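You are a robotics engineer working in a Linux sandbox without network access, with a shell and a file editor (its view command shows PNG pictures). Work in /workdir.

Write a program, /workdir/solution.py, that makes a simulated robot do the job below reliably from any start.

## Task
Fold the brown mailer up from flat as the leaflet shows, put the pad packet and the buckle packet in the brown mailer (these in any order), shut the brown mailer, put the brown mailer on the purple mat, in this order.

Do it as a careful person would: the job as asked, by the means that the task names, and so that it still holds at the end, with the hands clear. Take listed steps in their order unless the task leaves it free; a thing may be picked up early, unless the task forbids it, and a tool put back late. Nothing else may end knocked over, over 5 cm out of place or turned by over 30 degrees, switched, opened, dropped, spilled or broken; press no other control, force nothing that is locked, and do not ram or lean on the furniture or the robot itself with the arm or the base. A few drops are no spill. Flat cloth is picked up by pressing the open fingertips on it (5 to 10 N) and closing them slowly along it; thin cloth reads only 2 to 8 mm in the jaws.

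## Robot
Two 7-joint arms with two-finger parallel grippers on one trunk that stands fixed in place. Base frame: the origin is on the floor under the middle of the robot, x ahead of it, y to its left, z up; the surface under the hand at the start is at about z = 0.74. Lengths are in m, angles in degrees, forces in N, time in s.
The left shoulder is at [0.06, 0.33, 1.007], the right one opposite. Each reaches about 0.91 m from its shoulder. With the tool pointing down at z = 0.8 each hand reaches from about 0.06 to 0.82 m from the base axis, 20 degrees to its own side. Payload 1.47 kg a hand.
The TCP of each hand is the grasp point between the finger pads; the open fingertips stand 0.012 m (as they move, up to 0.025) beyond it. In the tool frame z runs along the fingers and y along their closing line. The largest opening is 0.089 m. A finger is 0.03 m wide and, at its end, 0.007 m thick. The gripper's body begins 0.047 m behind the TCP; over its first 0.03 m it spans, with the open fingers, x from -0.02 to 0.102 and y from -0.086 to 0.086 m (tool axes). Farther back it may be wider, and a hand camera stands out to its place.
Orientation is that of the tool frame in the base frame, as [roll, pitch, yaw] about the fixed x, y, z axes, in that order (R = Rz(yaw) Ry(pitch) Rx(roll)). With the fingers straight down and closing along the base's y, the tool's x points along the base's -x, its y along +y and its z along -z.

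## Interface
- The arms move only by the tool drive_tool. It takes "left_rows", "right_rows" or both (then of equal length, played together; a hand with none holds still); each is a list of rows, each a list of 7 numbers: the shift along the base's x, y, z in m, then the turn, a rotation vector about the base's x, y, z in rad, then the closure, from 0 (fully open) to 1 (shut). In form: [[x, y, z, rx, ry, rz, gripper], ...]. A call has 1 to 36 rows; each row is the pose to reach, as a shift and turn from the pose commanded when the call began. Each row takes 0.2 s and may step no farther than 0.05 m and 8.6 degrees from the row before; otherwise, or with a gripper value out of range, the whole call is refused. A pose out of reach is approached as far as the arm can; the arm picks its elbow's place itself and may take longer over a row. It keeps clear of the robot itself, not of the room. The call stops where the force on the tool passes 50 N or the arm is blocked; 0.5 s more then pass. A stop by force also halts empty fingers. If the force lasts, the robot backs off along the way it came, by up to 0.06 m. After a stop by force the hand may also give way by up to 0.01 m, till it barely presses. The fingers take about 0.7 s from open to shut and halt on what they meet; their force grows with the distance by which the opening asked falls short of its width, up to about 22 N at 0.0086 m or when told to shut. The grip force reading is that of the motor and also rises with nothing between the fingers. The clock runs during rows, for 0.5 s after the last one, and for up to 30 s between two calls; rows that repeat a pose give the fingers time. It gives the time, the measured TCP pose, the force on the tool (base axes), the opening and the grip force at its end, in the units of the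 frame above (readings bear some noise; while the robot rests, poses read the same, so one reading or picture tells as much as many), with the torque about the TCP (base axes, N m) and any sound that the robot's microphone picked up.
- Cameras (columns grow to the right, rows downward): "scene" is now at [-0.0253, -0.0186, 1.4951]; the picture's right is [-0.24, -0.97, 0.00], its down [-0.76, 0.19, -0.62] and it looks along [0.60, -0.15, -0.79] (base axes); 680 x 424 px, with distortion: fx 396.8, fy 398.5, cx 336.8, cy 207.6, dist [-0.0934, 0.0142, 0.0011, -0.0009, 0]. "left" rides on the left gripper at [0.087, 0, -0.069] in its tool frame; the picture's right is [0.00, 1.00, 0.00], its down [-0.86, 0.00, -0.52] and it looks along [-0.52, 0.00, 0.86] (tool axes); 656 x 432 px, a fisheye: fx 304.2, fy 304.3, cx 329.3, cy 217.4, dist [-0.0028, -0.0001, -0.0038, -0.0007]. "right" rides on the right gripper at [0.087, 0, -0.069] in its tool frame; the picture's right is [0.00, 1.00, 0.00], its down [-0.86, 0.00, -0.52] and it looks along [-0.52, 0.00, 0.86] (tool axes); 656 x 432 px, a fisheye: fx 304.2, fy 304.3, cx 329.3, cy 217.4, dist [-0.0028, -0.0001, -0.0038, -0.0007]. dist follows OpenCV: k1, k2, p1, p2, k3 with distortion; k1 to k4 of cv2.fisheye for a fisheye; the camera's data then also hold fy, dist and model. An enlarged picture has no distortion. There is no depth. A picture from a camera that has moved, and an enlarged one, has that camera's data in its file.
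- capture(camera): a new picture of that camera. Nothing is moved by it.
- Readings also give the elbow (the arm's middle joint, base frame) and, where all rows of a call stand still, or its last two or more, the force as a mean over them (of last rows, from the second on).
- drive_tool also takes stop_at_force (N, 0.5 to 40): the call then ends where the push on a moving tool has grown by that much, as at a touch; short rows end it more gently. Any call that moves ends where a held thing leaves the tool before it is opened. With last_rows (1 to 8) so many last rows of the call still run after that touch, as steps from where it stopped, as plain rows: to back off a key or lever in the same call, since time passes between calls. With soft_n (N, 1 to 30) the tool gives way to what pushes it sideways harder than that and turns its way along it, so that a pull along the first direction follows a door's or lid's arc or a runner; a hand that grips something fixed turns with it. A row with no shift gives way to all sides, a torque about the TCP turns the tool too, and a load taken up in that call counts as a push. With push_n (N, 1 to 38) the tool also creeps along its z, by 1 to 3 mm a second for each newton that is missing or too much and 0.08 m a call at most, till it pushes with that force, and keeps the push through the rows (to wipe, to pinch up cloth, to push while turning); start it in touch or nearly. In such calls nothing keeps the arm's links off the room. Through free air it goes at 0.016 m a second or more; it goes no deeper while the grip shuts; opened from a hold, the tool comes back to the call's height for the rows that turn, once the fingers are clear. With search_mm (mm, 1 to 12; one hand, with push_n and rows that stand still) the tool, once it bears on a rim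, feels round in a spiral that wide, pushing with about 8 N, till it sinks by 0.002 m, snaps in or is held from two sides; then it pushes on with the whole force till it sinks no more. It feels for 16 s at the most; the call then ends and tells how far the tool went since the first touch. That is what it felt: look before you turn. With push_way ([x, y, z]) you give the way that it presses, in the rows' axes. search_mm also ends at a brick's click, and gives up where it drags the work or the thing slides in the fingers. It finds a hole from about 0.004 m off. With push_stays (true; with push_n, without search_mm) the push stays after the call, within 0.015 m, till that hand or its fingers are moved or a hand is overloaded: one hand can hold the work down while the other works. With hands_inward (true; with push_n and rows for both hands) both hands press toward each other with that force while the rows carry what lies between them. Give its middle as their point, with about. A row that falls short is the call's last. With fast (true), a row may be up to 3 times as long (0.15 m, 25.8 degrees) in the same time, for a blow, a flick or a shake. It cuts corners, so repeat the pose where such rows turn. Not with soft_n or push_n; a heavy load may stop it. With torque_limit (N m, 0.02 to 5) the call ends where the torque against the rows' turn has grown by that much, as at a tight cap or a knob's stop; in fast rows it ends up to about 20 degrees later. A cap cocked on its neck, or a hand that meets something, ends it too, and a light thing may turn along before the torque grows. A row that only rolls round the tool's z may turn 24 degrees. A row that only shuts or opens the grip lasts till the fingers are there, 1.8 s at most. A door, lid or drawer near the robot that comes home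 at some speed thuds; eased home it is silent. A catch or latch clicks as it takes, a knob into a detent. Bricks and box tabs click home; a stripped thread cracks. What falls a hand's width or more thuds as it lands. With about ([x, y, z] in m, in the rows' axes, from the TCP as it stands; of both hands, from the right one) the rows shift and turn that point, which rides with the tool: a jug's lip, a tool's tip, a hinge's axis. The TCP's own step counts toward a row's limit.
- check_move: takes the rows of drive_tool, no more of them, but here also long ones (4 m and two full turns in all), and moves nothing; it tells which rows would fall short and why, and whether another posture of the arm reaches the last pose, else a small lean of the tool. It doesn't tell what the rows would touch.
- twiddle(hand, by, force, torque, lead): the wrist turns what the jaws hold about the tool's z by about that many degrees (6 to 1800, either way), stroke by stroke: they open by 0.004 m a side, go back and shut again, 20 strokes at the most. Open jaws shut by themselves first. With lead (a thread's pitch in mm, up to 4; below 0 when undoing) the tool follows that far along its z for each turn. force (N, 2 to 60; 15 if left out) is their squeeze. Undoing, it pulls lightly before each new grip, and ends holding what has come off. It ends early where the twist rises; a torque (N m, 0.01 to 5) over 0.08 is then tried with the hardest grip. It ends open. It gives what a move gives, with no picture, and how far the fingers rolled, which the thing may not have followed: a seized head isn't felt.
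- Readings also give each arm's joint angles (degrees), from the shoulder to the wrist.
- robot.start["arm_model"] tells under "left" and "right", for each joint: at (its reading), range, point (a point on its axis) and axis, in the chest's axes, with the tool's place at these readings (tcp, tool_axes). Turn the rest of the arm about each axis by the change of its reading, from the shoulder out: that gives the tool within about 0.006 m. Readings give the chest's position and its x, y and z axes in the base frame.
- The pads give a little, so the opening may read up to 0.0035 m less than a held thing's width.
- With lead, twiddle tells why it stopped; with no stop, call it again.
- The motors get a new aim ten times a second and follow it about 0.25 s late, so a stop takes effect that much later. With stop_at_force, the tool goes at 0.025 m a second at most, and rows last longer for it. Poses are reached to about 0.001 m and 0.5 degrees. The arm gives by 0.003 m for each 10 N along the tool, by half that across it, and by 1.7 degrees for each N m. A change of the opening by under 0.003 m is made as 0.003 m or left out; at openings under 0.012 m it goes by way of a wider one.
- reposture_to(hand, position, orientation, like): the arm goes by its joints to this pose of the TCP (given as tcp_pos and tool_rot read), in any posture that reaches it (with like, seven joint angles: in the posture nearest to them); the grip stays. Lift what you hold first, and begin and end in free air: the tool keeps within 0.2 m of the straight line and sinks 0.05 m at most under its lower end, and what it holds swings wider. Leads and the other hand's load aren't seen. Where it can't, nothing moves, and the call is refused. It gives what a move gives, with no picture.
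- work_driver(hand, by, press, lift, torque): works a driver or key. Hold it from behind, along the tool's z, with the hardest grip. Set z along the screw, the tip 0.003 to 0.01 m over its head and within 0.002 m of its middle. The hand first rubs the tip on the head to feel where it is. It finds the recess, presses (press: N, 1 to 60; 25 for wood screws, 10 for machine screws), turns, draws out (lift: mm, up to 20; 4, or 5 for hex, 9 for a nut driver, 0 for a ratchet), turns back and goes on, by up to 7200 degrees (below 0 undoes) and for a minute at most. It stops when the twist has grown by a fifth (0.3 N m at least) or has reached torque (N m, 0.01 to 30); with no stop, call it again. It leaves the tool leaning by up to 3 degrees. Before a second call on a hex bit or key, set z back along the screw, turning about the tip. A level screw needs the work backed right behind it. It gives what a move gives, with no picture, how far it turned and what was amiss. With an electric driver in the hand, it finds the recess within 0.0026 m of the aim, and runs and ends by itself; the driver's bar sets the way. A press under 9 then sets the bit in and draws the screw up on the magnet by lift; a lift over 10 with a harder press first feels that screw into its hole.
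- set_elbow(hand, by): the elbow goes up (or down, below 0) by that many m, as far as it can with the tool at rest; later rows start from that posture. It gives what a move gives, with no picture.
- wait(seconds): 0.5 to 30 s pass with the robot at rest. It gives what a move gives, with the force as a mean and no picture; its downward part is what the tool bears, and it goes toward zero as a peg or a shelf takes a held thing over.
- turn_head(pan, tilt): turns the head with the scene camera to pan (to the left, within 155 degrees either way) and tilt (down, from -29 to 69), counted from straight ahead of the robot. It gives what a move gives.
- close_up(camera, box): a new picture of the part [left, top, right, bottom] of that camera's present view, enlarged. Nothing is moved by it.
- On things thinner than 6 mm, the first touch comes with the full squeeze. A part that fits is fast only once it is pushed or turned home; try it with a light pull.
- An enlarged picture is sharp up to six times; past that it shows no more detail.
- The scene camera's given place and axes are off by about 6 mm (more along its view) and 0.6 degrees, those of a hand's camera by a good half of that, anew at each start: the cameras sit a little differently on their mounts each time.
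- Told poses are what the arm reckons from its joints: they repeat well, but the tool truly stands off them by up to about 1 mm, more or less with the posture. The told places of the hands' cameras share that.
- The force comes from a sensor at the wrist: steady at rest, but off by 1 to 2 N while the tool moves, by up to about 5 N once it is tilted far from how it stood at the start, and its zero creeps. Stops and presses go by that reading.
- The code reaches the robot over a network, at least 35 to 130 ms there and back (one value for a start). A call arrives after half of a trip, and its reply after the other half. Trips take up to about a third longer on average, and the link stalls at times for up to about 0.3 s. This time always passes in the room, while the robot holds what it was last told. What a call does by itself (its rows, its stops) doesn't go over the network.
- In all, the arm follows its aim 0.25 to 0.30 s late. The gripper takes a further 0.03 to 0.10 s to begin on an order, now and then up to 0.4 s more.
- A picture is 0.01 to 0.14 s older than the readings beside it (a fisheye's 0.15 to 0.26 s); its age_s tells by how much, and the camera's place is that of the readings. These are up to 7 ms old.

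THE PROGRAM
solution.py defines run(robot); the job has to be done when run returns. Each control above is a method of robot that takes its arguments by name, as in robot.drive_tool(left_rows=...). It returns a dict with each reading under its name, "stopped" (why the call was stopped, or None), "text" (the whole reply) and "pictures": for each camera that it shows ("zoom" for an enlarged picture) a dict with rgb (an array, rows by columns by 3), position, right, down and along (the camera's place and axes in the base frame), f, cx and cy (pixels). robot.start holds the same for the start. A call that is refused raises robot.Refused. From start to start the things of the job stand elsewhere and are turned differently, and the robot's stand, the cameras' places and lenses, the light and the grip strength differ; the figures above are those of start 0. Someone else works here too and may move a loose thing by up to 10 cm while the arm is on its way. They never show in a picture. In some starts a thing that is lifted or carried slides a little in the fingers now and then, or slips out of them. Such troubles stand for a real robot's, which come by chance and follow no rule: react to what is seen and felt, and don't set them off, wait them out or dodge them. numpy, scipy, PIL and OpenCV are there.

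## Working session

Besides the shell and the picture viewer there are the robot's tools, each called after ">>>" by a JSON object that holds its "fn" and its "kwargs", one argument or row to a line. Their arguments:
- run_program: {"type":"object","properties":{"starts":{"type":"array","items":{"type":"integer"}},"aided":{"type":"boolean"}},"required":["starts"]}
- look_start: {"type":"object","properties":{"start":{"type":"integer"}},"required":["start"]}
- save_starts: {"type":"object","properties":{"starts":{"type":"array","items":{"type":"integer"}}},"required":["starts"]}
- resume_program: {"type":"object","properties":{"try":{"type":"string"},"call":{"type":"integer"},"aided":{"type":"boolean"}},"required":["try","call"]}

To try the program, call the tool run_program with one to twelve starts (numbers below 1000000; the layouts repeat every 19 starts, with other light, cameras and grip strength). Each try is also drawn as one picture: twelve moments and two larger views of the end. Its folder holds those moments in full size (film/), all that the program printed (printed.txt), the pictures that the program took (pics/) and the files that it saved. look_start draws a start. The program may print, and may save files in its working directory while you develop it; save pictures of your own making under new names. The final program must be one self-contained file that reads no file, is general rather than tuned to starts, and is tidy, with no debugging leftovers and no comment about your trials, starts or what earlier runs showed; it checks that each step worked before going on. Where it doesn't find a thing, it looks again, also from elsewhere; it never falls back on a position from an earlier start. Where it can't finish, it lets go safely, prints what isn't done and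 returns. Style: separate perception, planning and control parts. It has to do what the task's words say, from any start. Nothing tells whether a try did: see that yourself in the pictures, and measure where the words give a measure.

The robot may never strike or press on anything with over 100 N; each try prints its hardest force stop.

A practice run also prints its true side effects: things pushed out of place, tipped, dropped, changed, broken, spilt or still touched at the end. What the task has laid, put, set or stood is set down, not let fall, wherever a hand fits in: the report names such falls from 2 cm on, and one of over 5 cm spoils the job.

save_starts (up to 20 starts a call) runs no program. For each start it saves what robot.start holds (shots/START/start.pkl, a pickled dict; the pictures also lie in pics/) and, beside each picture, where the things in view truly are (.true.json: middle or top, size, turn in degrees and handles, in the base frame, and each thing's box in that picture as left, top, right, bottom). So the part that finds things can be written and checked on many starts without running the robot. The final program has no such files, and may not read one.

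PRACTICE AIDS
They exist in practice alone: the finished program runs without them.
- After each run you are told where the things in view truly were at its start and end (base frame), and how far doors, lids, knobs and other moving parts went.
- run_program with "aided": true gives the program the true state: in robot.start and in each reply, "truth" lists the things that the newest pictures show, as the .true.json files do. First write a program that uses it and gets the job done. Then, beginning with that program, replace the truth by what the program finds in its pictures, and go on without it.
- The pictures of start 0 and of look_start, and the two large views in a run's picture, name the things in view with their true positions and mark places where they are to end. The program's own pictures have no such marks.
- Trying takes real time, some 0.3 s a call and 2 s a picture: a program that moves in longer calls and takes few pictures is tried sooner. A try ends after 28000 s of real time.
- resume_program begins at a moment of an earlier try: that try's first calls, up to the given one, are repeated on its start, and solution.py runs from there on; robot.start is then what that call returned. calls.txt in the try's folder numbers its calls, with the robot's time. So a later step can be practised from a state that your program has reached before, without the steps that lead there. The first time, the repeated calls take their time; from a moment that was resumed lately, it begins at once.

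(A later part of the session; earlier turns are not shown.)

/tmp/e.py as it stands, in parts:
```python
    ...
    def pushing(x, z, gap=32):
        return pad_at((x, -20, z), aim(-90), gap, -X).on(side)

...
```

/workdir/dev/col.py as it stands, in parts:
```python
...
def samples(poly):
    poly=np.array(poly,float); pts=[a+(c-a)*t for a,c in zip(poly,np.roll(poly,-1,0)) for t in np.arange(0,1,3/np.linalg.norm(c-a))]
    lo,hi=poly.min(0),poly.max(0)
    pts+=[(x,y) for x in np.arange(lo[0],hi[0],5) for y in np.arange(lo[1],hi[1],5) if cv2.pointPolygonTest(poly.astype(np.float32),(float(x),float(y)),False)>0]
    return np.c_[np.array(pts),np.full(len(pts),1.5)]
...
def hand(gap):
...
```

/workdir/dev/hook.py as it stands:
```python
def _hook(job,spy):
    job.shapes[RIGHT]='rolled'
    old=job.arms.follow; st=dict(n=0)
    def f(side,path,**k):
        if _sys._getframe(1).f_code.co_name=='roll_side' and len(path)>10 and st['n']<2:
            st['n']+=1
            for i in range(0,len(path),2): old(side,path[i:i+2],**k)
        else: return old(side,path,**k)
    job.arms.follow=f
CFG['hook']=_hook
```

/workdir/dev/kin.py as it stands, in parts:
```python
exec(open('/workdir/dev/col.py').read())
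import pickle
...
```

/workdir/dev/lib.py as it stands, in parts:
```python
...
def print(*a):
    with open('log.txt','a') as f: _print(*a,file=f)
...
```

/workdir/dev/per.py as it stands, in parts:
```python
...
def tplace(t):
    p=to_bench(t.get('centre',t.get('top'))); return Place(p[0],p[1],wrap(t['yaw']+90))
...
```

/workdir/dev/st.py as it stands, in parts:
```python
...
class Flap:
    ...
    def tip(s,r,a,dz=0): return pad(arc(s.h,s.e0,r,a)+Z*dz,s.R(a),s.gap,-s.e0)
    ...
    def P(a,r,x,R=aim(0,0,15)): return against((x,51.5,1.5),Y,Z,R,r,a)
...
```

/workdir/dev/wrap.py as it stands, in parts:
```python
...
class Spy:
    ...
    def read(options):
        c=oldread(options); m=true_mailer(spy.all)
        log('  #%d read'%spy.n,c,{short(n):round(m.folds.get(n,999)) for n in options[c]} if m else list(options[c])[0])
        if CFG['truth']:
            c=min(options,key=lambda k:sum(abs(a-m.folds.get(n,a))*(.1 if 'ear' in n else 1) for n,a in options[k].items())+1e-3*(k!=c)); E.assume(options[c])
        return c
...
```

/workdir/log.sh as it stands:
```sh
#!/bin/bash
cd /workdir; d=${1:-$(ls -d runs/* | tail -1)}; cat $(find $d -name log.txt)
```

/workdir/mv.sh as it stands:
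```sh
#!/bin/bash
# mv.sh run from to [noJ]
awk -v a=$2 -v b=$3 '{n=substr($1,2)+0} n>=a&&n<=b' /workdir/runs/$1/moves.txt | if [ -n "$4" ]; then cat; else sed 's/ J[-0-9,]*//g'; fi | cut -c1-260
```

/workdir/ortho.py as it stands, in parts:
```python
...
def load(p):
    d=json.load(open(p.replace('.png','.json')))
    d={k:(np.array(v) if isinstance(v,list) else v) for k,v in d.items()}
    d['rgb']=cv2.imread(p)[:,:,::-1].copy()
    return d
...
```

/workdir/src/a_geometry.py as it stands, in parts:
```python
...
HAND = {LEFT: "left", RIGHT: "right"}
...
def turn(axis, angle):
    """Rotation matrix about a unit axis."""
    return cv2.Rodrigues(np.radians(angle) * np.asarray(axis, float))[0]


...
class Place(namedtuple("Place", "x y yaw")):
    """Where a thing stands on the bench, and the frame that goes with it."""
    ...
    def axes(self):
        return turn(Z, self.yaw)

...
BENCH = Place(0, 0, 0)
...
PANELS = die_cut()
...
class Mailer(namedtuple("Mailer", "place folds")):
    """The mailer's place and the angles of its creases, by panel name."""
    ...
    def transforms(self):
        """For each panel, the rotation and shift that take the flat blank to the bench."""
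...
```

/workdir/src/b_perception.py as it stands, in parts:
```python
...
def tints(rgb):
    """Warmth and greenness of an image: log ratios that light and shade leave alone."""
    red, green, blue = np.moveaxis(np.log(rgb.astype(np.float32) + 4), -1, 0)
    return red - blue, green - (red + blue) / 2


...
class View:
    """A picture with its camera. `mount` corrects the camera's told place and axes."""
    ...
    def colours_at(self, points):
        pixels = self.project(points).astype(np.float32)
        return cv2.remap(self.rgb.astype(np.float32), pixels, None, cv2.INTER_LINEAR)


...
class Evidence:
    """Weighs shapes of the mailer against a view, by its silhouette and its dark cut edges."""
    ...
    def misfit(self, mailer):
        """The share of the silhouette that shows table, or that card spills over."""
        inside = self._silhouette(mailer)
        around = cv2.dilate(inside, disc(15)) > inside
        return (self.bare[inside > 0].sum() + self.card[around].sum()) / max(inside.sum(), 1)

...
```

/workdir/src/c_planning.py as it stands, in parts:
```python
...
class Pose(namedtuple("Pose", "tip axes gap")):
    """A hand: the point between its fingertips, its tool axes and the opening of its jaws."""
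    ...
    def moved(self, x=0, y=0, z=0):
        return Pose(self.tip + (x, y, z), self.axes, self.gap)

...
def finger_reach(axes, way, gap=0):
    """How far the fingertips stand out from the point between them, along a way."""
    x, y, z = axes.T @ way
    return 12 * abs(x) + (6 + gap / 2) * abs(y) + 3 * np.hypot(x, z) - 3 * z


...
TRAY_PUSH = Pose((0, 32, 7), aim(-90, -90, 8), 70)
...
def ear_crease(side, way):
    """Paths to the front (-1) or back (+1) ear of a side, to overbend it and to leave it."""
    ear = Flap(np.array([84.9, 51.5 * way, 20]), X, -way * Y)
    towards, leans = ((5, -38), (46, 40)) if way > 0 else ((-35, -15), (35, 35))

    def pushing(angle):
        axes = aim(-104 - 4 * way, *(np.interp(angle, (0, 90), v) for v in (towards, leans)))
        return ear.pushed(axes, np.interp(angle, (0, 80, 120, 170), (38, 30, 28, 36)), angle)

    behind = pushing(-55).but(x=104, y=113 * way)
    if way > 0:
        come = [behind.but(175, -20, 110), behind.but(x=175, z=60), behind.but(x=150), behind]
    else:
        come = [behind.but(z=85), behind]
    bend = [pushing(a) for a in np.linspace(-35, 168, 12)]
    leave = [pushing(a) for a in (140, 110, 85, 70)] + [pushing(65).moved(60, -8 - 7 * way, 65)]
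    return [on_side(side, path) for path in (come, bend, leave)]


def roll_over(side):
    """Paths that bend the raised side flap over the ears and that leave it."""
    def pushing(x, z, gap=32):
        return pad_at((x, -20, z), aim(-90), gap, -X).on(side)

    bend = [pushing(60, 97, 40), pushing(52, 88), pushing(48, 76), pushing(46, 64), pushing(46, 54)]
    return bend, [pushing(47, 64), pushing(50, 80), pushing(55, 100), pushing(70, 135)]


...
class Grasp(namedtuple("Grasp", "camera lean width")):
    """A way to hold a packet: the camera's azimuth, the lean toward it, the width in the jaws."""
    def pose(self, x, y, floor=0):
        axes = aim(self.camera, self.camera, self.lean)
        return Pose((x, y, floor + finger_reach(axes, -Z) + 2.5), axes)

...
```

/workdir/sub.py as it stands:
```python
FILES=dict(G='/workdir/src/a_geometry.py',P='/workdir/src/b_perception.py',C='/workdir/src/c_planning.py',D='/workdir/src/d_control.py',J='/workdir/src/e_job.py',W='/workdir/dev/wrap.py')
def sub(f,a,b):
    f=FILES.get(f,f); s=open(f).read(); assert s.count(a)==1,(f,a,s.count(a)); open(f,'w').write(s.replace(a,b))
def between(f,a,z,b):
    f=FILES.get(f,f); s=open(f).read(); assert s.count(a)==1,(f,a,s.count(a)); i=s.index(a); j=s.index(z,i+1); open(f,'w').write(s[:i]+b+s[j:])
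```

```bash
cd /workdir; ./log.sh | grep -v "track err"; d=$(ls runs | tail -1); echo 125 > runs/$d/base; ./mv.sh $d 11 200 | grep -v "stand_aside"
```

```text
#1 t=0 real=2 roll the left wall over
  #2 read flat {'LW': 999, 'LC': 999, 'LL': 999}
#30 t=336 real=112 square the walls
  #34 read sprung {'LW': 51, 'LC': 45, 'LL': 61}
  #39 read 88 {'back': 86}
  #39 read 88 {'fron': 86}
#39 t=354 real=168 lock the left wall
  #40 read sprung {'LW': 51, 'LC': 45, 'LL': 61}
  #53 ['lock_side'] ['heard: click']
  #57 read rolled {'LW': 90, 'LC': 82, 'LL': 98}
  #68 read rolled {'LW': 90, 'LC': 94, 'LL': 86}
#68 t=398 real=313 lock the right wall
  #76 ['lock_side'] ['heard: click']
  #80 read rolled {'RW': 90, 'RC': 82, 'RL': 98}
  #90 read rolled {'RW': 90, 'RC': 93, 'RL': 87}
#90 t=428 real=382 END
#11 crack<roll_side l -139.2,-27.2,80.9 g60.4 F-2.3,0.2,1.0 | LW=30 LC=18
#12 crack<roll_side l -181.3,-27.6,22.2 g60.0 F0.1,-0.2,-0.1 | LW=11 LC=5 LL=1
#13 crease<roll_side l -30.8,-19.0,55.5 g31.9 F-3.0,1.2,4.9 | LW=89 LC=80 LL=21 LBE=94
#14 wait<crease  | LBE=96
#15 crease<roll_side l -54.6,-19.7,135.0 g31.9 F-0.1,-0.1,0.0 | LL=8
#16 roll_side l -170.6,-20.1,96.0 g51.6 F-0.2,0.0,-0.2 | LW=48 LC=44
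#17 roll_side l -152.3,-19.6,61.5 g54.4 F-0.3,0.1,0.0 | 
#18 roll_side l -128.9,-19.7,59.0 g54.4 F-0.6,0.0,0.0 | LW=59 LC=52 LBE=93
#19 roll_side l -109.6,-20.2,57.0 g54.4 F-0.7,-0.3,0.3 | LW=72 LC=59 LL=10
#20 roll_side l -88.1,-19.7,57.2 g51.6 F-0.6,-0.1,1.2 | LW=88
#21 roll_side l -70.4,-20.4,54.2 g48.8 F-0.2,-0.3,1.2 | LW=91 LC=74 LL=15 LBE=96
#22 roll_side l -69.0,-20.0,50.6 g46.0 F-0.5,-0.8,2.2 | LC=79 LL=21 LBE=94
#23 roll_side l -67.2,-19.6,43.4 g46.0 F-1.4,-0.4,3.3 | LL=34
#24 roll_side l -70.0,-20.4,28.4 g42.4 F1.1,1.0,2.0 | LL=56 LFE=97 LBE=97
#25 roll_side l -76.6,-20.0,20.6 g30.7 F1.3,0.0,1.6 | LC=77 LL=76 LFE=94 LBE=93
#26 roll_side l -80.8,-19.8,20.1 g20.8 F2.4,-0.3,-0.5 | LW=89 LL=88 LFE=89 LBE=89
#27 roll_side l -84.9,-20.3,22.1 g13.2 F1.1,0.2,-1.8 | LC=72 LL=103 RC=62 RL=117
#28 roll_side l -85.9,-20.5,22.5 g9.2 F-2.1,0.1,-1.8 | LL=110
#29 roll_side l -85.7,-20.5,22.4 g9.2 F-2.3,0.5,-2.2 | 
#30 roll_side l -84.8,-19.8,19.2 g9.2 F-3.3,-0.7,3.2 | 
#31 let_go<square_walls l -85.4,-19.9,104.5 g84.0 F-0.1,0.0,-0.1 | LW=51 LC=45 LL=61 LFE=87
#32 let_go<square_walls l -171.0,-35.1,120.4 g84.0 F-0.5,0.5,0.0 | 
#36 square_walls l -60.2,-70.7,45.0 g0.0 F0.5,-2.2,0.3 |  box -0.1,466.3,-4.0
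#37 square_walls l -170.0,-83.0,120.0 g0.0 F0.3,-0.1,0.0 | fron=86 back=86 box -0.0,464.6,-3.5
#42 roll_side<lock_side l -69.2,-19.9,49.6 g46.0 F-0.6,0.1,0.1 | LW=88 LFE=89 LBE=89
#43 roll_side<lock_side l -85.6,-20.6,22.6 g9.2 F-2.3,0.3,-2.4 | LW=90 LC=70 LL=110
#44 roll_side<lock_side l -85.4,-20.3,19.7 g9.2 F-4.0,-0.8,3.6 | 
#45 lock_side l -85.3,-20.2,19.7 g9.2 F-2.0,-1.7,8.2 | 
#46 lock_side l -85.3,-20.2,19.7 g9.2 F-0.6,-0.4,11.2 | 
#47 lock_side l -85.3,-20.2,19.7 g9.2 F-2.7,-2.2,17.8 | 
#48 lock_side l -85.3,-20.2,19.7 g9.2 F0.6,-0.2,19.9 | 
#49 lock_side l -85.3,-20.1,19.6 g9.2 F-1.8,-1.8,26.5 | 
#50 lock_side l -85.3,-20.0,19.5 g9.2 F-1.8,-2.9,30.0 | 
#51 lock_side l -85.3,-20.0,19.2 g9.2 F-1.5,-2.1,34.7 | LC=73 LL=107
#52 lock_side l -85.5,-20.1,18.5 g9.6 F0.3,-0.4,36.5 | LC=79 LL=101
#53 lock_side l -85.5,-20.0,18.1 g9.6 F-1.2,-1.7,40.3 | LC=82 LL=98
#54 let_go<lock_side l -85.9,-20.1,103.9 g83.5 F0.1,0.4,0.1 | 
#55 let_go<lock_side l -170.8,-35.4,119.5 g83.5 F0.0,0.1,-0.2 | 
#59 lock_side l -80.8,-20.0,109.8 g0.0 F-0.3,0.4,0.2 | 
#60 press<lock_side l -79.6,-19.9,59.9 g0.0 F-1.2,-1.1,6.6 | 
#61 press<lock_side l -79.9,-20.0,58.5 g0.0 F0.6,1.4,11.8 | LC=90 LL=89
#62 press<lock_side l -79.2,-19.9,57.3 g0.0 F-2.6,-2.1,18.7 | LC=94 LL=86
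#63 press<lock_side l -79.2,-19.9,57.2 g0.0 F-0.7,-0.3,18.6 | 
#64 wait<lock_side  | 
#65 lift<let_go l -79.5,-19.5,85.0 g0.0 F-0.1,-0.2,-0.1 | 
#66 let_go<lock_side l -169.2,-34.5,119.7 g0.0 F-0.1,0.1,0.0 | 
#69 lock_side r 83.0,-18.4,20.5 g9.2 F1.5,-1.0,11.5 | 
#70 lock_side r 83.0,-18.4,20.4 g9.2 F2.9,-2.4,16.0 | 
#71 lock_side r 83.1,-18.3,20.3 g9.2 F1.7,-1.1,20.8 | 
#72 lock_side r 83.2,-18.3,20.3 g9.2 F0.8,-0.2,24.0 | 
#73 lock_side r 83.1,-18.3,19.9 g9.2 F2.7,-2.0,30.5 | fron=88 RC=65 RL=115
#74 lock_side r 83.0,-18.3,19.6 g9.2 F2.6,-1.4,33.1 | RC=68 RL=112
#75 lock_side r 83.1,-18.2,18.6 g9.2 F1.1,-0.2,34.7 | back=88 RC=78 RL=103
#76 lock_side r 83.1,-18.2,17.2 g9.6 F-0.3,-0.3,36.3 | RC=82 RL=98
#77 let_go<lock_side r 83.6,-17.8,102.5 g83.5 F-0.1,-0.1,0.1 |  box 1.0,463.3,-3.4
#78 let_go<lock_side r 170.3,-32.9,119.6 g83.5 F-0.1,0.2,0.2 | 
#82 lock_side r 80.9,-19.7,109.5 g0.0 F0.1,0.2,-0.2 | 
#83 press<lock_side r 79.6,-20.0,60.4 g0.0 F1.9,-2.0,8.8 | 
#84 press<lock_side r 79.6,-20.0,59.9 g0.0 F-0.2,0.6,14.3 | fron=89 RC=86 RL=94
#85 press<lock_side r 79.7,-20.0,59.1 g0.0 F0.7,0.1,18.2 | RC=94 RL=86
#86 wait<lock_side  | 
#87 lift<let_go r 80.0,-20.4,85.5 g0.0 F0.2,-0.1,0.2 | 
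#88 let_go<lock_side r 170.1,-35.5,120.1 g0.0 F-0.1,-0.2,-0.1 | 
```

```bash
cd /workdir && rm dev/hook.py; python3 - <<'E'
from sub import *
sub('C','pushing(46, 64), pushing(46, 54)]','pushing(47, 66), pushing(47, 59)]')
sub('C','np.linspace(-35, 168, 12)','np.linspace(-35, 164, 12)')
E
./mk "truth=True,tries=1" 056 "put the buckle"
```

```text
resume at call 215
```

>>> {"fn": "resume_program", "kwargs": {
  "try": "056_start10",
  "call": 215,
  "aided": true
}}

```text
start 10: the program ran to its end; ended at 579 s after 77 calls; force stops 0; side effects: none; picture: runs/057_start10/film.png
truly, at the start (base frame, m): brown mailer middle [0.483, 0.019, 0.741], turned -103.0 degrees; pad packet middle [0.728, 0.32, 0.748], turned -75.0 degrees; brown mailer inside top [0.486, 0.018, 0.743], turned -103.0 degrees; buckle packet middle [0.71, 0.427, 0.748], turned -177.0 degrees; purple mat top [0.57, -0.35, 0.742], turned -90.0 degrees; brown mailer right wall top middle [0.449, -0.126, 0.741], turned to -0.0 degrees (shut 90.0, open 0.0); brown mailer right outer wall middle [0.456, -0.095, 0.741], turned to -0.0 degrees (shut 90.0, open 0.0); brown mailer right inner wall middle [0.441, -0.156, 0.741], turned to -0.0 degrees (shut 90.0, open 0.0); brown mailer right front ear middle [0.382, -0.068, 0.741], turned to -0.0 degrees (shut 90.0, open 0.0); brown mailer right back ear middle [0.535, -0.104, 0.741], turned to 0.0 degrees (shut 90.0, open 0.0); brown mailer front wall middle [0.405, 0.037, 0.741], turned to 0.0 degrees (shut 90.0, open 0.0); brown mailer back wall middle [0.561, 0.0, 0.741], turned to -0.0 degrees (shut 90.0, open 0.0); brown mailer right lid wing middle [0.615, -0.113, 0.741], turned to 0.0 degrees (shut 90.0, open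 0.0); lamp box middle [0.46, 0.771, 0.761], turned -3.0 degrees; brown mailer lid middle [0.637, -0.017, 0.741], turned to -0.0 degrees (shut 90.0, open 0.0); pad box middle [0.46, 0.859, 0.756], turned -2.0 degrees
truly, at the end (base frame, m): brown mailer middle [0.465, -0.007, 0.741], turned -93.0 degrees; pad packet middle [0.47, 0.021, 0.751], turned 177.0 degrees; brown mailer inside top [0.469, -0.007, 0.743], turned -93.0 degrees; buckle packet middle [0.468, -0.039, 0.751], turned -3.0 degrees; purple mat top [0.57, -0.35, 0.742], turned -90.0 degrees; brown mailer right lid wing middle [0.493, -0.087, 0.849], turned to 87.9 degrees (shut 90.0, open 0.0); brown mailer left lid wing middle [0.523, 0.087, 0.849], turned to 1.1 degrees (shut 90.0, open 0.0); brown mailer right wall top middle [0.46, -0.092, 0.798], turned to 92.5 degrees (shut 90.0, open 0.0); brown mailer left wall top middle [0.47, 0.078, 0.798], turned to 92.3 degrees (shut 90.0, open 0.0); brown mailer right outer wall middle [0.46, -0.096, 0.77], turned to 89.5 degrees (shut 90.0, open 0.0); brown mailer right front ear middle [0.431, -0.09, 0.769], turned to 89.4 degrees (shut 90.0, open 0.0); brown mailer right inner wall middle [0.46, -0.088, 0.771], turned to 86.7 degrees (shut 90.0, open 0.0); brown mailer left outer wall middle [0.47, 0.081, 0.77], turned to 89.5 degrees (shut 90.0, open 0.0); brown mailer left front ear middle [0.441, 0.079, 0.769], turned to 89.4 degrees (shut 90.0, open 0.0); brown mailer left inner wall middle [0.47, 0.074, 0.771], turned to 86.9 degrees (shut 90.0, open 0.0); brown mailer left back ear middle [0.499, 0.076, 0.769], turned to 89.4 degrees (shut 90.0, open 0.0)
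truly, parts that move: brown mailer right wall top turns from 90 (shut) to 0 (open) degrees: -0 at the start, -0 to 94 on the way, 92.5 at the end; brown mailer right outer wall turns from 90 (shut) to 0 (open) degrees: -0 at the start, -0 to 90.4 on the way, 89.5 at the end; brown mailer right inner wall turns from 90 (shut) to 0 (open) degrees: -0 at the start, -0 to 119.1 on the way, 86.7 at the end; brown mailer right front ear turns from 90 (shut) to 0 (open) degrees: -0 at the start, -0 to 90 on the way, 89.4 at the end; brown mailer right back ear turns from 90 (shut) to 0 (open) degrees: 0 at the start, 0 to 90 on the way, 89.4 at the end; brown mailer front wall turns from 90 (shut) to 0 (open) degrees: 0 at the start, 0 to 89.6 on the way, 89.6 at the end; brown mailer back wall turns from 90 (shut) to 0 (open) degrees: -0 at the start, -0 to 89.6 on the way, 89.6 at the end; brown mailer right lid wing turns from 90 (shut) to 0 (open) degrees: 0 at the start, -8 to 152.6 on the way, 87.9 at the end
```

```bash
cd /workdir; ./log.sh ; d=$(ls runs | tail -1); echo 215 > runs/$d/base; ./mv.sh $d 1 200 | grep -v "stand_aside.*| $"
```

```text
#1 t=0 real=1 put the buckle packet in
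  #4 packet buckle scene 0.83 err -0.4,-1.1,0.0
  #7 packet buckle left 0.80 err 0.5,1.0,0.0
  #16 packet buckle scene 0.84 err 0.0,-2.6,-1.0
  #19 packet buckle left 0.75 err 0.8,1.5,0.0
  #23 track err 0.2,-0.8,0.2
  #33 track err 0.4,-0.8,0.2
#33 t=485 real=89 put the pad packet in
  #35 packet pad scene 0.76 err -1.3,-1.0,0.0
  #38 packet pad left 0.88 err 0.7,-0.5,-1.0
  #42 track err 0.2,-0.7,0.2
  #45 ['set_down', 'pack'] ["stopped in row 15 (left hand): the force on the tool changed by as much as was asked; the commanded pose now lies on the row's line, as far along as the tool got"]
  #51 track err 0.5,-0.7,0.2
#51 t=510 real=136 fold the tuck flap
  #53 track err 0.7,-0.8,0.1
  #55 track err 0.3,-0.7,0.4
  #62 read 72 {'tuck': 72}
#62 t=543 real=217 fold the right wing
  #63 track err 0.5,-0.9,0.4
  #69 read 88 {'RWg': 88}
#69 t=562 real=269 fold the left wing
  #74 TRACK FAIL err 0.7,-1.0,0.4
  #77 find 6.8,465.0,-2.9 err -0.2,0.0,0.4
  #77 HITCH the mailer is not where it was
GIVEUP the mailer is not where it was
#2 repose<stand_aside l -429.5,350.1,249.5 g0.0 F-0.3,0.0,0.0 | fron=89 back=89 LC=94 RW=90 RC=93 RL=87 RFE=89 RBE=89 box 1.0,463.3,-3.4 pad -320.0,728.0,15.0 z8 t0 buc -427.0,710.0,-87.0 z8 t0 pur 350.0,570.0,0.0 z2 tNone
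#5 repose<pick l -426.9,709.6,94.5 g0.0 F0.0,0.3,0.3 | 
#6 pick<pack l -427.5,709.4,39.4 g66.0 F0.3,0.1,0.4 | 
#8 pick<pack l -426.5,711.1,26.3 g66.0 F0.3,0.2,0.4 | 
#9 pick<pack l -425.9,711.1,4.9 g66.0 F0.1,0.2,0.3 | 
#10 pick<pack l -426.6,710.7,29.3 g39.6 F0.0,0.0,0.3 | 
#11 park<pack l -425.1,652.9,29.9 g39.6 F0.3,0.0,0.3 |  buc -425.0,651.0,-87.0 z35 t0
#12 set_down<park l -425.5,653.0,5.3 g39.6 F0.0,0.2,0.2 | 
#13 set_down<park l -425.3,652.6,90.0 g47.5 F-0.3,0.2,0.5 | 
#17 repose<pick l -426.3,648.7,95.2 g47.5 F0.1,0.1,0.0 | 
#18 pick<pack l -425.8,648.1,39.8 g65.5 F-0.1,-0.1,0.0 | 
#20 pick<pack l -425.3,652.3,27.6 g65.5 F0.0,0.0,0.4 | 
#21 pick<pack l -425.9,652.7,5.5 g65.5 F-0.2,-0.2,0.1 | 
#22 pick<pack l -425.7,652.6,29.7 g39.6 F0.0,0.3,0.1 | 
#24 pack l -190.4,-10.4,29.8 g39.6 F0.1,0.2,0.4 | LW=90 LL=86 LFE=89 LBE=89 buc -190.0,464.0,107.0 z34 t0
#25 pack l 30.9,3.4,85.6 g39.6 F0.1,0.3,0.2 |  buc 32.0,466.0,87.0 z90 t7
#27 set_down<pack l 30.2,3.4,11.5 g39.6 F0.2,0.1,0.2 | 
#28 set_down<pack l 30.4,4.0,95.8 g47.5 F0.0,0.1,0.3 | 
#29 pack l 30.2,22.2,99.8 g47.5 F0.1,0.0,0.5 | 
#31 pack l -169.7,-10.6,120.4 g47.5 F0.2,0.0,0.4 | 
#36 repose<pick l -320.9,727.7,95.2 g47.5 F0.3,0.0,0.2 | 
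#37 pick<pack l -321.2,726.8,40.0 g73.6 F0.2,0.1,0.2 | 
#39 pick<pack l -319.3,727.5,27.5 g73.6 F0.4,0.1,0.5 | 
#40 pick<pack l -318.9,727.4,5.3 g73.6 F0.4,0.2,0.4 | 
#41 pick<pack l -319.7,726.7,29.6 g47.3 F0.2,0.1,-0.1 | 
#43 pack l -26.0,4.4,85.5 g47.3 F0.4,0.4,0.1 |  pad -24.0,469.0,-93.0 z91 t7
#45 set_down<pack l -25.2,4.0,16.3 g47.3 F0.7,0.4,1.2 |  buc 34.0,466.0,87.0 z11 t0
#46 set_down<pack l -26.6,3.5,100.0 g55.2 F0.5,0.2,0.4 |  box 6.0,463.0,-3.4 buc 38.0,465.0,87.0 z11 t0
#47 pack l -26.1,22.1,100.2 g55.2 F0.4,-0.1,0.4 | 
#49 pack l -169.8,-9.8,120.2 g55.2 F0.4,0.0,0.5 | 
#52 repose<hold_wall l -164.5,-46.5,115.5 g55.2 F0.1,0.1,0.6 | 
#54 hold_wall<fold_tuck l -85.2,-17.8,26.0 g9.6 F-1.8,-3.2,11.1 |  pad -22.0,468.0,-93.0 z11 t0
#56 repose<fold_tuck r 174.7,51.4,235.1 g0.0 F-0.2,1.0,-0.2 | 
#57 fold_tuck r 55.1,50.9,185.1 g2.9 F0.0,1.1,0.0 | 
#58 crease<fold_tuck r 54.1,30.1,142.5 g3.2 F-1.5,-0.1,0.6 | lid=4 tuck=125 RWg=-8 box 7.6,466.9,-1.8 pad -21.0,471.0,-92.0 z12 t0 buc 39.0,470.0,89.0 z12 t0
#59 wait<crease  | 
#60 crease<fold_tuck r 175.6,25.3,164.8 g24.0 F-0.3,1.4,0.0 | lid=1 tuck=72 RWg=-1 box 7.0,464.7,-3.4 buc 39.0,467.0,87.0 z11 t0
#64 repose<fold_wing r 184.9,20.2,129.7 g24.0 F0.0,0.9,-0.2 | 
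#65 crease<fold_wing r 43.3,32.4,111.7 g0.0 F1.4,0.4,0.5 | lid=-4 RWg=153
#66 wait<crease  |  buc 39.0,469.0,88.0 z13 t1
#67 crease<fold_wing r 173.6,0.8,132.2 g0.0 F-0.1,1.1,0.3 | lid=-1 RWg=88
#70 let_go<hold_wall l -86.0,-49.7,105.9 g30.4 F0.0,0.2,0.5 | 
#71 let_go<hold_wall l -169.7,-65.0,119.6 g30.4 F0.1,0.0,0.5 | 
#73 repose<hold_wall r 165.0,-46.5,115.8 g0.0 F0.1,0.3,0.0 | 
#75 retreat<withdraw r 165.2,-80.0,199.6 g24.8 F-0.1,0.2,0.1 | 
```

```bash
cd /workdir && cat dev/per.py; ls runs/057_start10/*.pkl | xargs -n1 basename | tr '\n' ' '; cat > /tmp/v.py <<'E'
exec(open('dev/per.py').read())
import pickle
ims=[]
for n in ('026_left','030_left','044_left','048_left','074_zoom','051_zoom'):
    d=pickle.load(open(f'runs/057_start10/{n}.pkl','rb')); ims.append(cv2.resize(d['pic']['rgb'],(656,432)))
from PIL import Image
Image.fromarray(np.vstack([np.hstack(ims[i:i+2]) for i in (0,2,4)])).save('pics/t.png')
E
python3 /tmp/v.py
```

```text
import pickle,json,glob,time,sys
for f in ('a_geometry','b_perception'): exec(open(f'/workdir/src/{f}.py').read())
np.set_printoptions(precision=1,suppress=True,linewidth=200)
def tplace(t):
    p=to_bench(t.get('centre',t.get('top'))); return Place(p[0],p[1],wrap(t['yaw']+90))
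def pd(a,b,per=360): return 'None' if a is None else '(%.1f %.1f %.1f)'%(a.x-b.x,a.y-b.y,wrap(a.yaw-b.yaw,per))
def overlay(view,m,im=None,col=(255,255,0)):
    im=view.rgb.copy() if im is None else im
    p=CARD.edges(m)[0]; vis=~CARD.hidden(m,p,view.eye)
    for u,v in view.project(p[vis]):
        if 0<=u<im.shape[1]-1 and 0<=v<im.shape[0]-1: im[int(round(v)),int(round(u))]=col; im[int(round(v)),int(round(u))-1]=col
    return im
def show(ims,cols=3,scale=1,fn='/workdir/pics/t.png'):
    ims=[cv2.resize(np.uint8(np.clip(i,0,255)),None,fx=scale,fy=scale,interpolation=cv2.INTER_AREA) for i in ims]
    ims=[np.dstack([i]*3) if i.ndim==2 else i for i in ims]
    h=max(i.shape[0] for i in ims); w=max(i.shape[1] for i in ims); W=np.zeros((h*((len(ims)+cols-1)//cols),w*cols,3),np.uint8)
    for j,i in enumerate(ims): W[j//cols*h:j//cols*h+i.shape[0],j%cols*w:j%cols*w+i.shape[1]]=i
    cv2.imwrite(fn,W[:,:,::-1])
def shot(k):
    s=pickle.load(open(f'/workdir/shots/{k}/start.pkl','rb')); T={}
    for f in glob.glob(f'/workdir/shots/{k}/pics/*.true.json'): T.update({t['name']:t for t in json.load(open(f))['things']})
    return s,T
001_scene.pkl 003_scene.pkl 004_zoom.pkl 007_left.pkl 015_scene.pkl 016_zoom.pkl 019_left.pkl 023_zoom.pkl 026_left.pkl 030_left.pkl 033_zoom.pkl 034_scene.pkl 035_zoom.pkl 038_left.pkl 042_zoom.pkl 044_left.pkl 048_left.pkl 051_zoom.pkl 053_zoom.pkl 055_zoom.pkl 062_zoom.pkl 063_zoom.pkl 069_zoom.pkl 074_zoom.pkl 077_scene.pkl 
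```

View /workdir/pics/t.png

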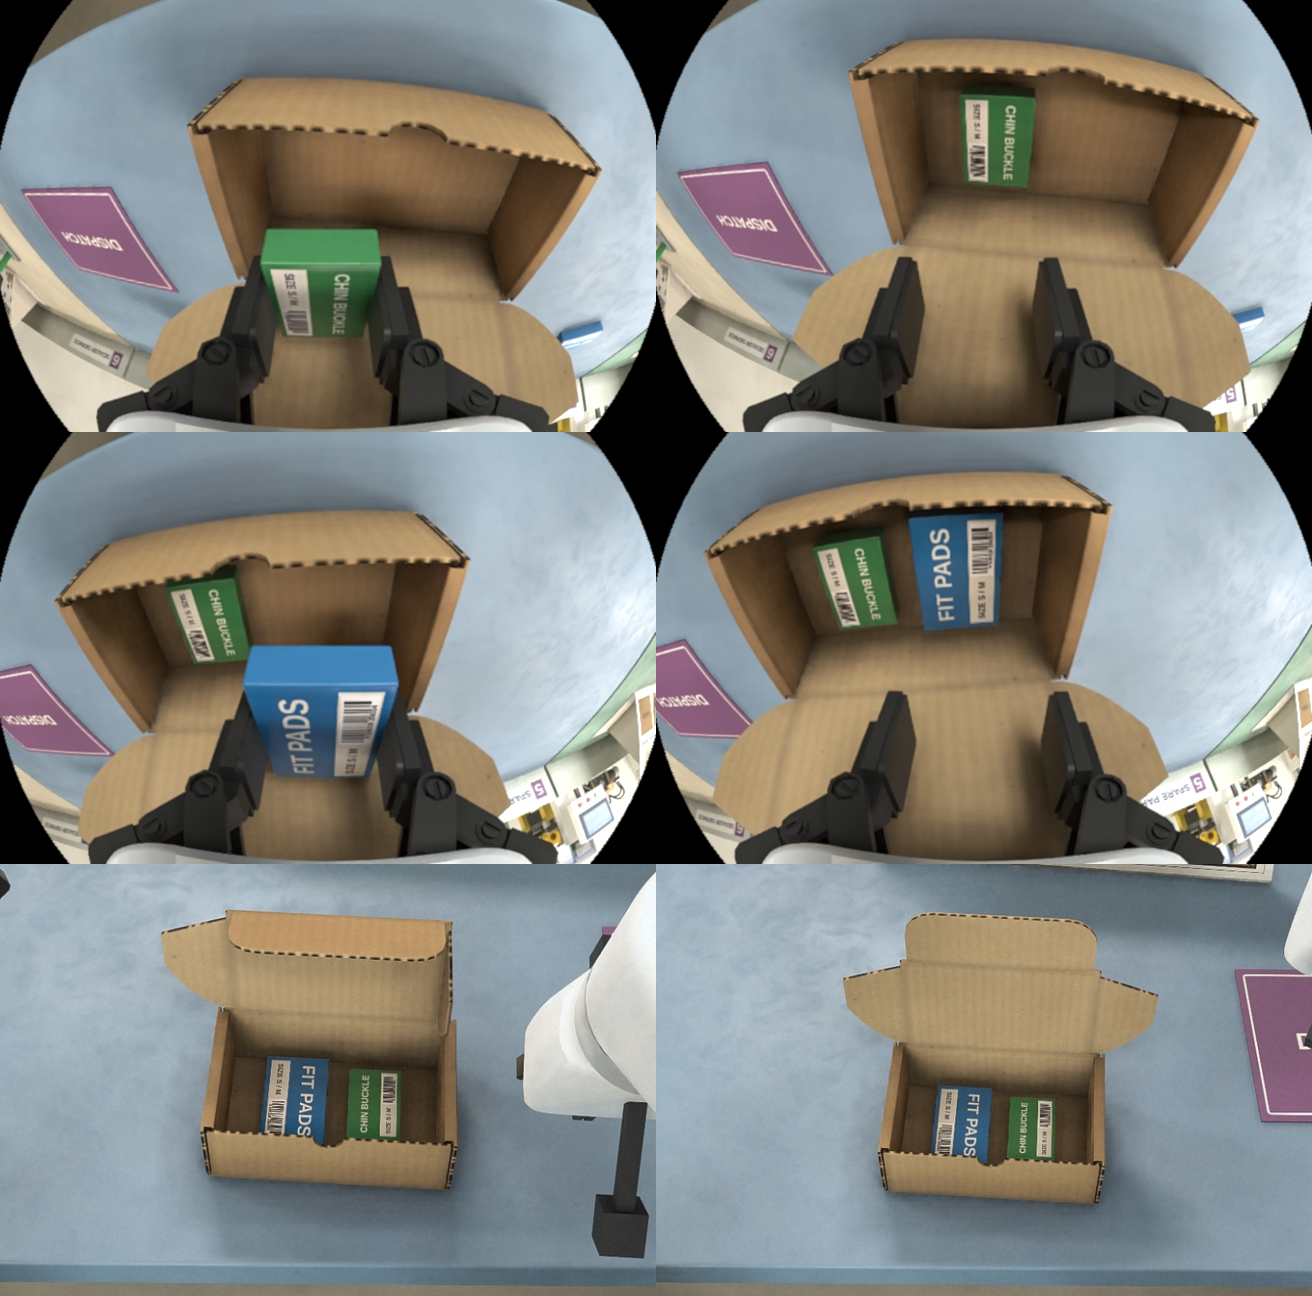

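```bash
cd /workdir && sed -n 1,45p dev/col.py | cut -c1-220; cat > /tmp/v.py <<'E'
exec(open('dev/per.py').read())
for n in ('074_zoom','051_zoom','033_zoom','023_zoom'):
    d=pickle.load(open(f'runs/057_start10/{n}.pkl','rb')); v=View(d['pic'],'scene',d['mounts']['scene']); e=Evidence(v,d['tw']); m=Mailer(Place(*d['place']),d['folds'])
    print(n,e.misfit(m))
    if n[:3]=='051':
        w,g=tints(cv2.GaussianBlur(v.rgb.astype(np.float32),(0,0),1)); w-=d['tw']
        for nm,(x,y) in dict(pad=(308,235),buckle=(378,270),table=(100,250),shadow=(420,360),card=(350,130),floor=(420,230)).items(): print(nm,w[y,x].round(2),g[y,x].round(2))
E
python3 /tmp/v.py
```

```text
exec(open('/workdir/dev/lib.py').read()); print=_print
exec(open('/workdir/dev/model.py').read()); exec(open('/workdir/dev/st.py').read())
import cv2
from scipy.spatial import ConvexHull
def samples(poly):
    poly=np.array(poly,float); pts=[a+(c-a)*t for a,c in zip(poly,np.roll(poly,-1,0)) for t in np.arange(0,1,3/np.linalg.norm(c-a))]
    lo,hi=poly.min(0),poly.max(0)
    pts+=[(x,y) for x in np.arange(lo[0],hi[0],5) for y in np.arange(lo[1],hi[1],5) if cv2.pointPolygonTest(poly.astype(np.float32),(float(x),float(y)),False)>0]
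    return np.c_[np.array(pts),np.full(len(pts),1.5)]
SAM={n:samples(v[3]) for n,v in PANELS.items()}
import functools
@functools.lru_cache(None)
def hand(gap):
    g=gap/2; d=tip_len(gap)-tip_len(0); out={}
    def loft(*secs): return np.array([(x,y,-s) for s,x0,x1,y0,y1 in secs for x in (x0,x1) for y in (y0,y1)],float)
    for k in (1,-1):
        out['fing%d'%k]=loft((0,-15,15,k*g,k*(g+6.5)),(40,-15,15,k*g,k*(g+8)))
        out['rib%d'%k]=loft((8,-6,6,k*g,k*(g+8)),(32,-6,6,k*g,k*(g+13)))
        out['link%d'%k]=loft((32,-9,9,k*g,k*(g+13)),(52,-13,13,k*g,k*(g+32)),(66,-13,13,k*g*.6,k*(g+34)),(80+d,-9,9,k*20,k*(48+g*.85)))
    out['shell']=loft((70+d,-18,18,-52,52),(102+d,-25,25,-51,51),(160+d,-36,36,-42,42))
    c=[(np.cos(a),np.sin(a)) for a in np.arange(12)*np.pi/6]
    out['cone']=np.array([(r*x,r*y,-s-d) for s,r in ((105,23),(150,38),(175,44),(300,46)) for x,y in c])
    out['cam']=loft((90+d,70,104,-17,17),(125+d,70,104,-17,17)); out['arm']=loft((110+d,70,90,-7,7),(150+d,25,45,-7,7))
    out['plug']=loft((105+d,-58,-25,-18,18),(145+d,-58,-25,-18,18))
    return {n:(v,np.unique(ConvexHull(v).equations.round(5),axis=0)) for n,v in out.items()}
def clear(q,angles,skip=()):
    T=place(angles); res=[]; Hd=hand(round(q.gap))
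    for n in PANELS:
        p=((SAM[n]@T[n][0].T+T[n][1])-q.p)@q.R
        for m,(v,E) in Hd.items():
            if n in skip and m[:3] in ('fin','rib'): continue
            res.append(((p@E[:,:3].T+E[:,3]).max(1).min()-1.5,n,m))
    res+=[((v@q.R.T+q.p)[:,2].min(),'table',m) for m,(v,E) in Hd.items() if m[:3] not in('fin','rib')]
    return min(res)
def apart(a,c):
    best=(1e9,)
    for m,(v,E) in hand(round(a.gap)).items():
        for n,(w,G) in hand(round(c.gap)).items():
            V=v@a.R.T+a.p; W=w@c.R.T+c.p; N=np.r_[E[:,:3]@a.R.T,-G[:,:3]@c.R.T,np.eye(3),-np.eye(3)]
            best=min(best,(((W@N.T).min(0)-(V@N.T).max(0)).max(),m,n))
    return best
def draw(items,fn='/workdir/pics/t.png',sc=1.1):
    rows=[]
    for u,v in ((X,Y),(X,Z),(Y,Z)):
        row=[]
074_zoom 0.05514854340928757
051_zoom 0.085369662536996
pad 0.42 0.03
buckle 0.35 0.15
table 0.04 0.02
shadow 0.01 0.03
card 0.66 0.07
floor 0.77 0.05
033_zoom 0.00806463612421325
023_zoom 0.008504943870344213
```

```bash
cd /workdir && cat > dev/col2.py <<'E'
import functools
for f in ('a_geometry','b_perception','c_planning','d_control'): exec(open(f'/workdir/src/{f}.py').read())
from scipy.spatial import ConvexHull
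tip_len=fingertip_length
src=open('/workdir/dev/col.py').read()
exec(src[src.index('def samples'):src.index('SAM=')]); exec(src[src.index('@functools'):src.index('def clear')])
SAM=[samples(p.outline) for p in PANELS.values()]
def clear(q,folds,skip=()):
    res=[]; Hd=hand(round(q.gap))
    for n,S,A,t in zip(PANELS,SAM,*Mailer(BENCH,folds).transforms()):
        p=((S@A.T+t)-q.tip)@q.axes
        for m,(v,E) in Hd.items():
            if n in skip and m[:3] in ('fin','rib'): continue
            res.append((round(float((p@E[:,:3].T+E[:,3]).max(1).min()-1.5),1),n,m))
    res+=[(round(float((v@q.axes.T+q.tip)[:,2].min()),1),'table',m) for m,(v,E) in Hd.items() if m[:3] not in('fin','rib')]
    return min(res)
TRAY={'front':90,'back':90,**{f'{w} {n}':90 for w in HAND.values() for n in ('wall','crest','liner','front ear','back ear')}}
E
cat > /tmp/v.py <<'E'
exec(open('dev/col2.py').read())
for name,w,sg in (('buckle',40,1),('pad',48,-1)):
  for lean in (7,10,13,16):
    o=[]
    for x in range(22,50,3):
        b=Grasp(-90,13,w).pose(sg*x,4,3); ax=turn(Y,-lean*sg)@b.axes
        b=Pose((sg*x,4,3+finger_reach(ax,-Z,w+6)+1.5),ax,w+6); o.append((x,clear(b,TRAY,('floor',))[0]))
    print(name,lean,round(b.tip[2],1),o)
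print(clear(TRAY_PUSH,{'front':78,'back':88}),clear(TRAY_PUSH.moved(y=4),{'front':78,'back':88}),clear(TRAY_PUSH.moved(y=4),{'front':78,'back':90},('back','floor')))
exec(open('dev/per.py').read())
d=pickle.load(open(f'runs/057_start10/051_zoom.pkl','rb')); v=View(d['pic'],'scene',d['mounts']['scene'])
for n in ('pad','buckle'):
    p=tplace(d['T'][n+' packet']); g=np.mgrid[-15:16:2,0:25:2].reshape(2,-1).T; P=p.origin+np.c_[g,np.full(len(g),19)]
    w,gr=tints(v.colours_at(P[None])); print(n,np.percentile(w-d['tw'],(5,25,50,75,95))*100,np.percentile(gr,(5,25,50,75,95))*100)
E
python3 /tmp/v.py
```

```text
buckle 7 10.8 [(22, 10.1), (25, 7.7), (28, 5.6), (31, 3.2), (34, 1.2), (37, -0.7), (40, -2.8), (43, -5.1), (46, -7.0), (49, -8.9)]
buckle 10 12.3 [(22, 10.5), (25, 10.5), (28, 9.5), (31, 7.5), (34, 5.0), (37, 2.9), (40, 0.9), (43, -1.4), (46, -3.6), (49, -5.6)]
buckle 13 13.7 [(22, 10.6), (25, 10.5), (28, 10.5), (31, 10.5), (34, 9.0), (37, 6.4), (40, 4.3), (43, 2.2), (46, -0.1), (49, -2.5)]
buckle 16 15.2 [(22, 10.6), (25, 10.6), (28, 10.5), (31, 10.5), (34, 10.5), (37, 10.2), (40, 7.6), (43, 5.4), (46, 3.2), (49, 1.0)]
pad 7 11.3 [(22, 7.6), (25, 5.3), (28, 3.4), (31, 1.0), (34, -0.9), (37, -2.9), (40, -5.3), (43, -7.2), (46, -9.2), (49, -11.3)]
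pad 10 13.0 [(22, 10.3), (25, 9.4), (28, 7.4), (31, 5.2), (34, 2.9), (37, 0.9), (40, -1.2), (43, -3.6), (46, -5.7), (49, -7.7)]
pad 13 14.6 [(22, 10.3), (25, 10.3), (28, 10.3), (31, 9.1), (34, 6.9), (37, 4.4), (40, 2.3), (43, 0.2), (46, -2.3), (49, -4.5)]
pad 16 16.3 [(22, 10.3), (25, 10.3), (28, 10.3), (31, 10.3), (34, 10.2), (37, 8.3), (40, 5.6), (43, 3.3), (46, 1.0), (49, -1.9)]
(-17.5, 'lid', 'plug') (-14.0, 'lid', 'plug') (-10.1, 'lid', 'plug')
pad [-60.3 -53.8   4.4  40.5  44.1] [ 1.2  2.1  3.4 10.9 13.2]
buckle [25.3 28.2 34.4 38.3 47.6] [ 0.8  2.5 31.8 50.9 52.9]
```

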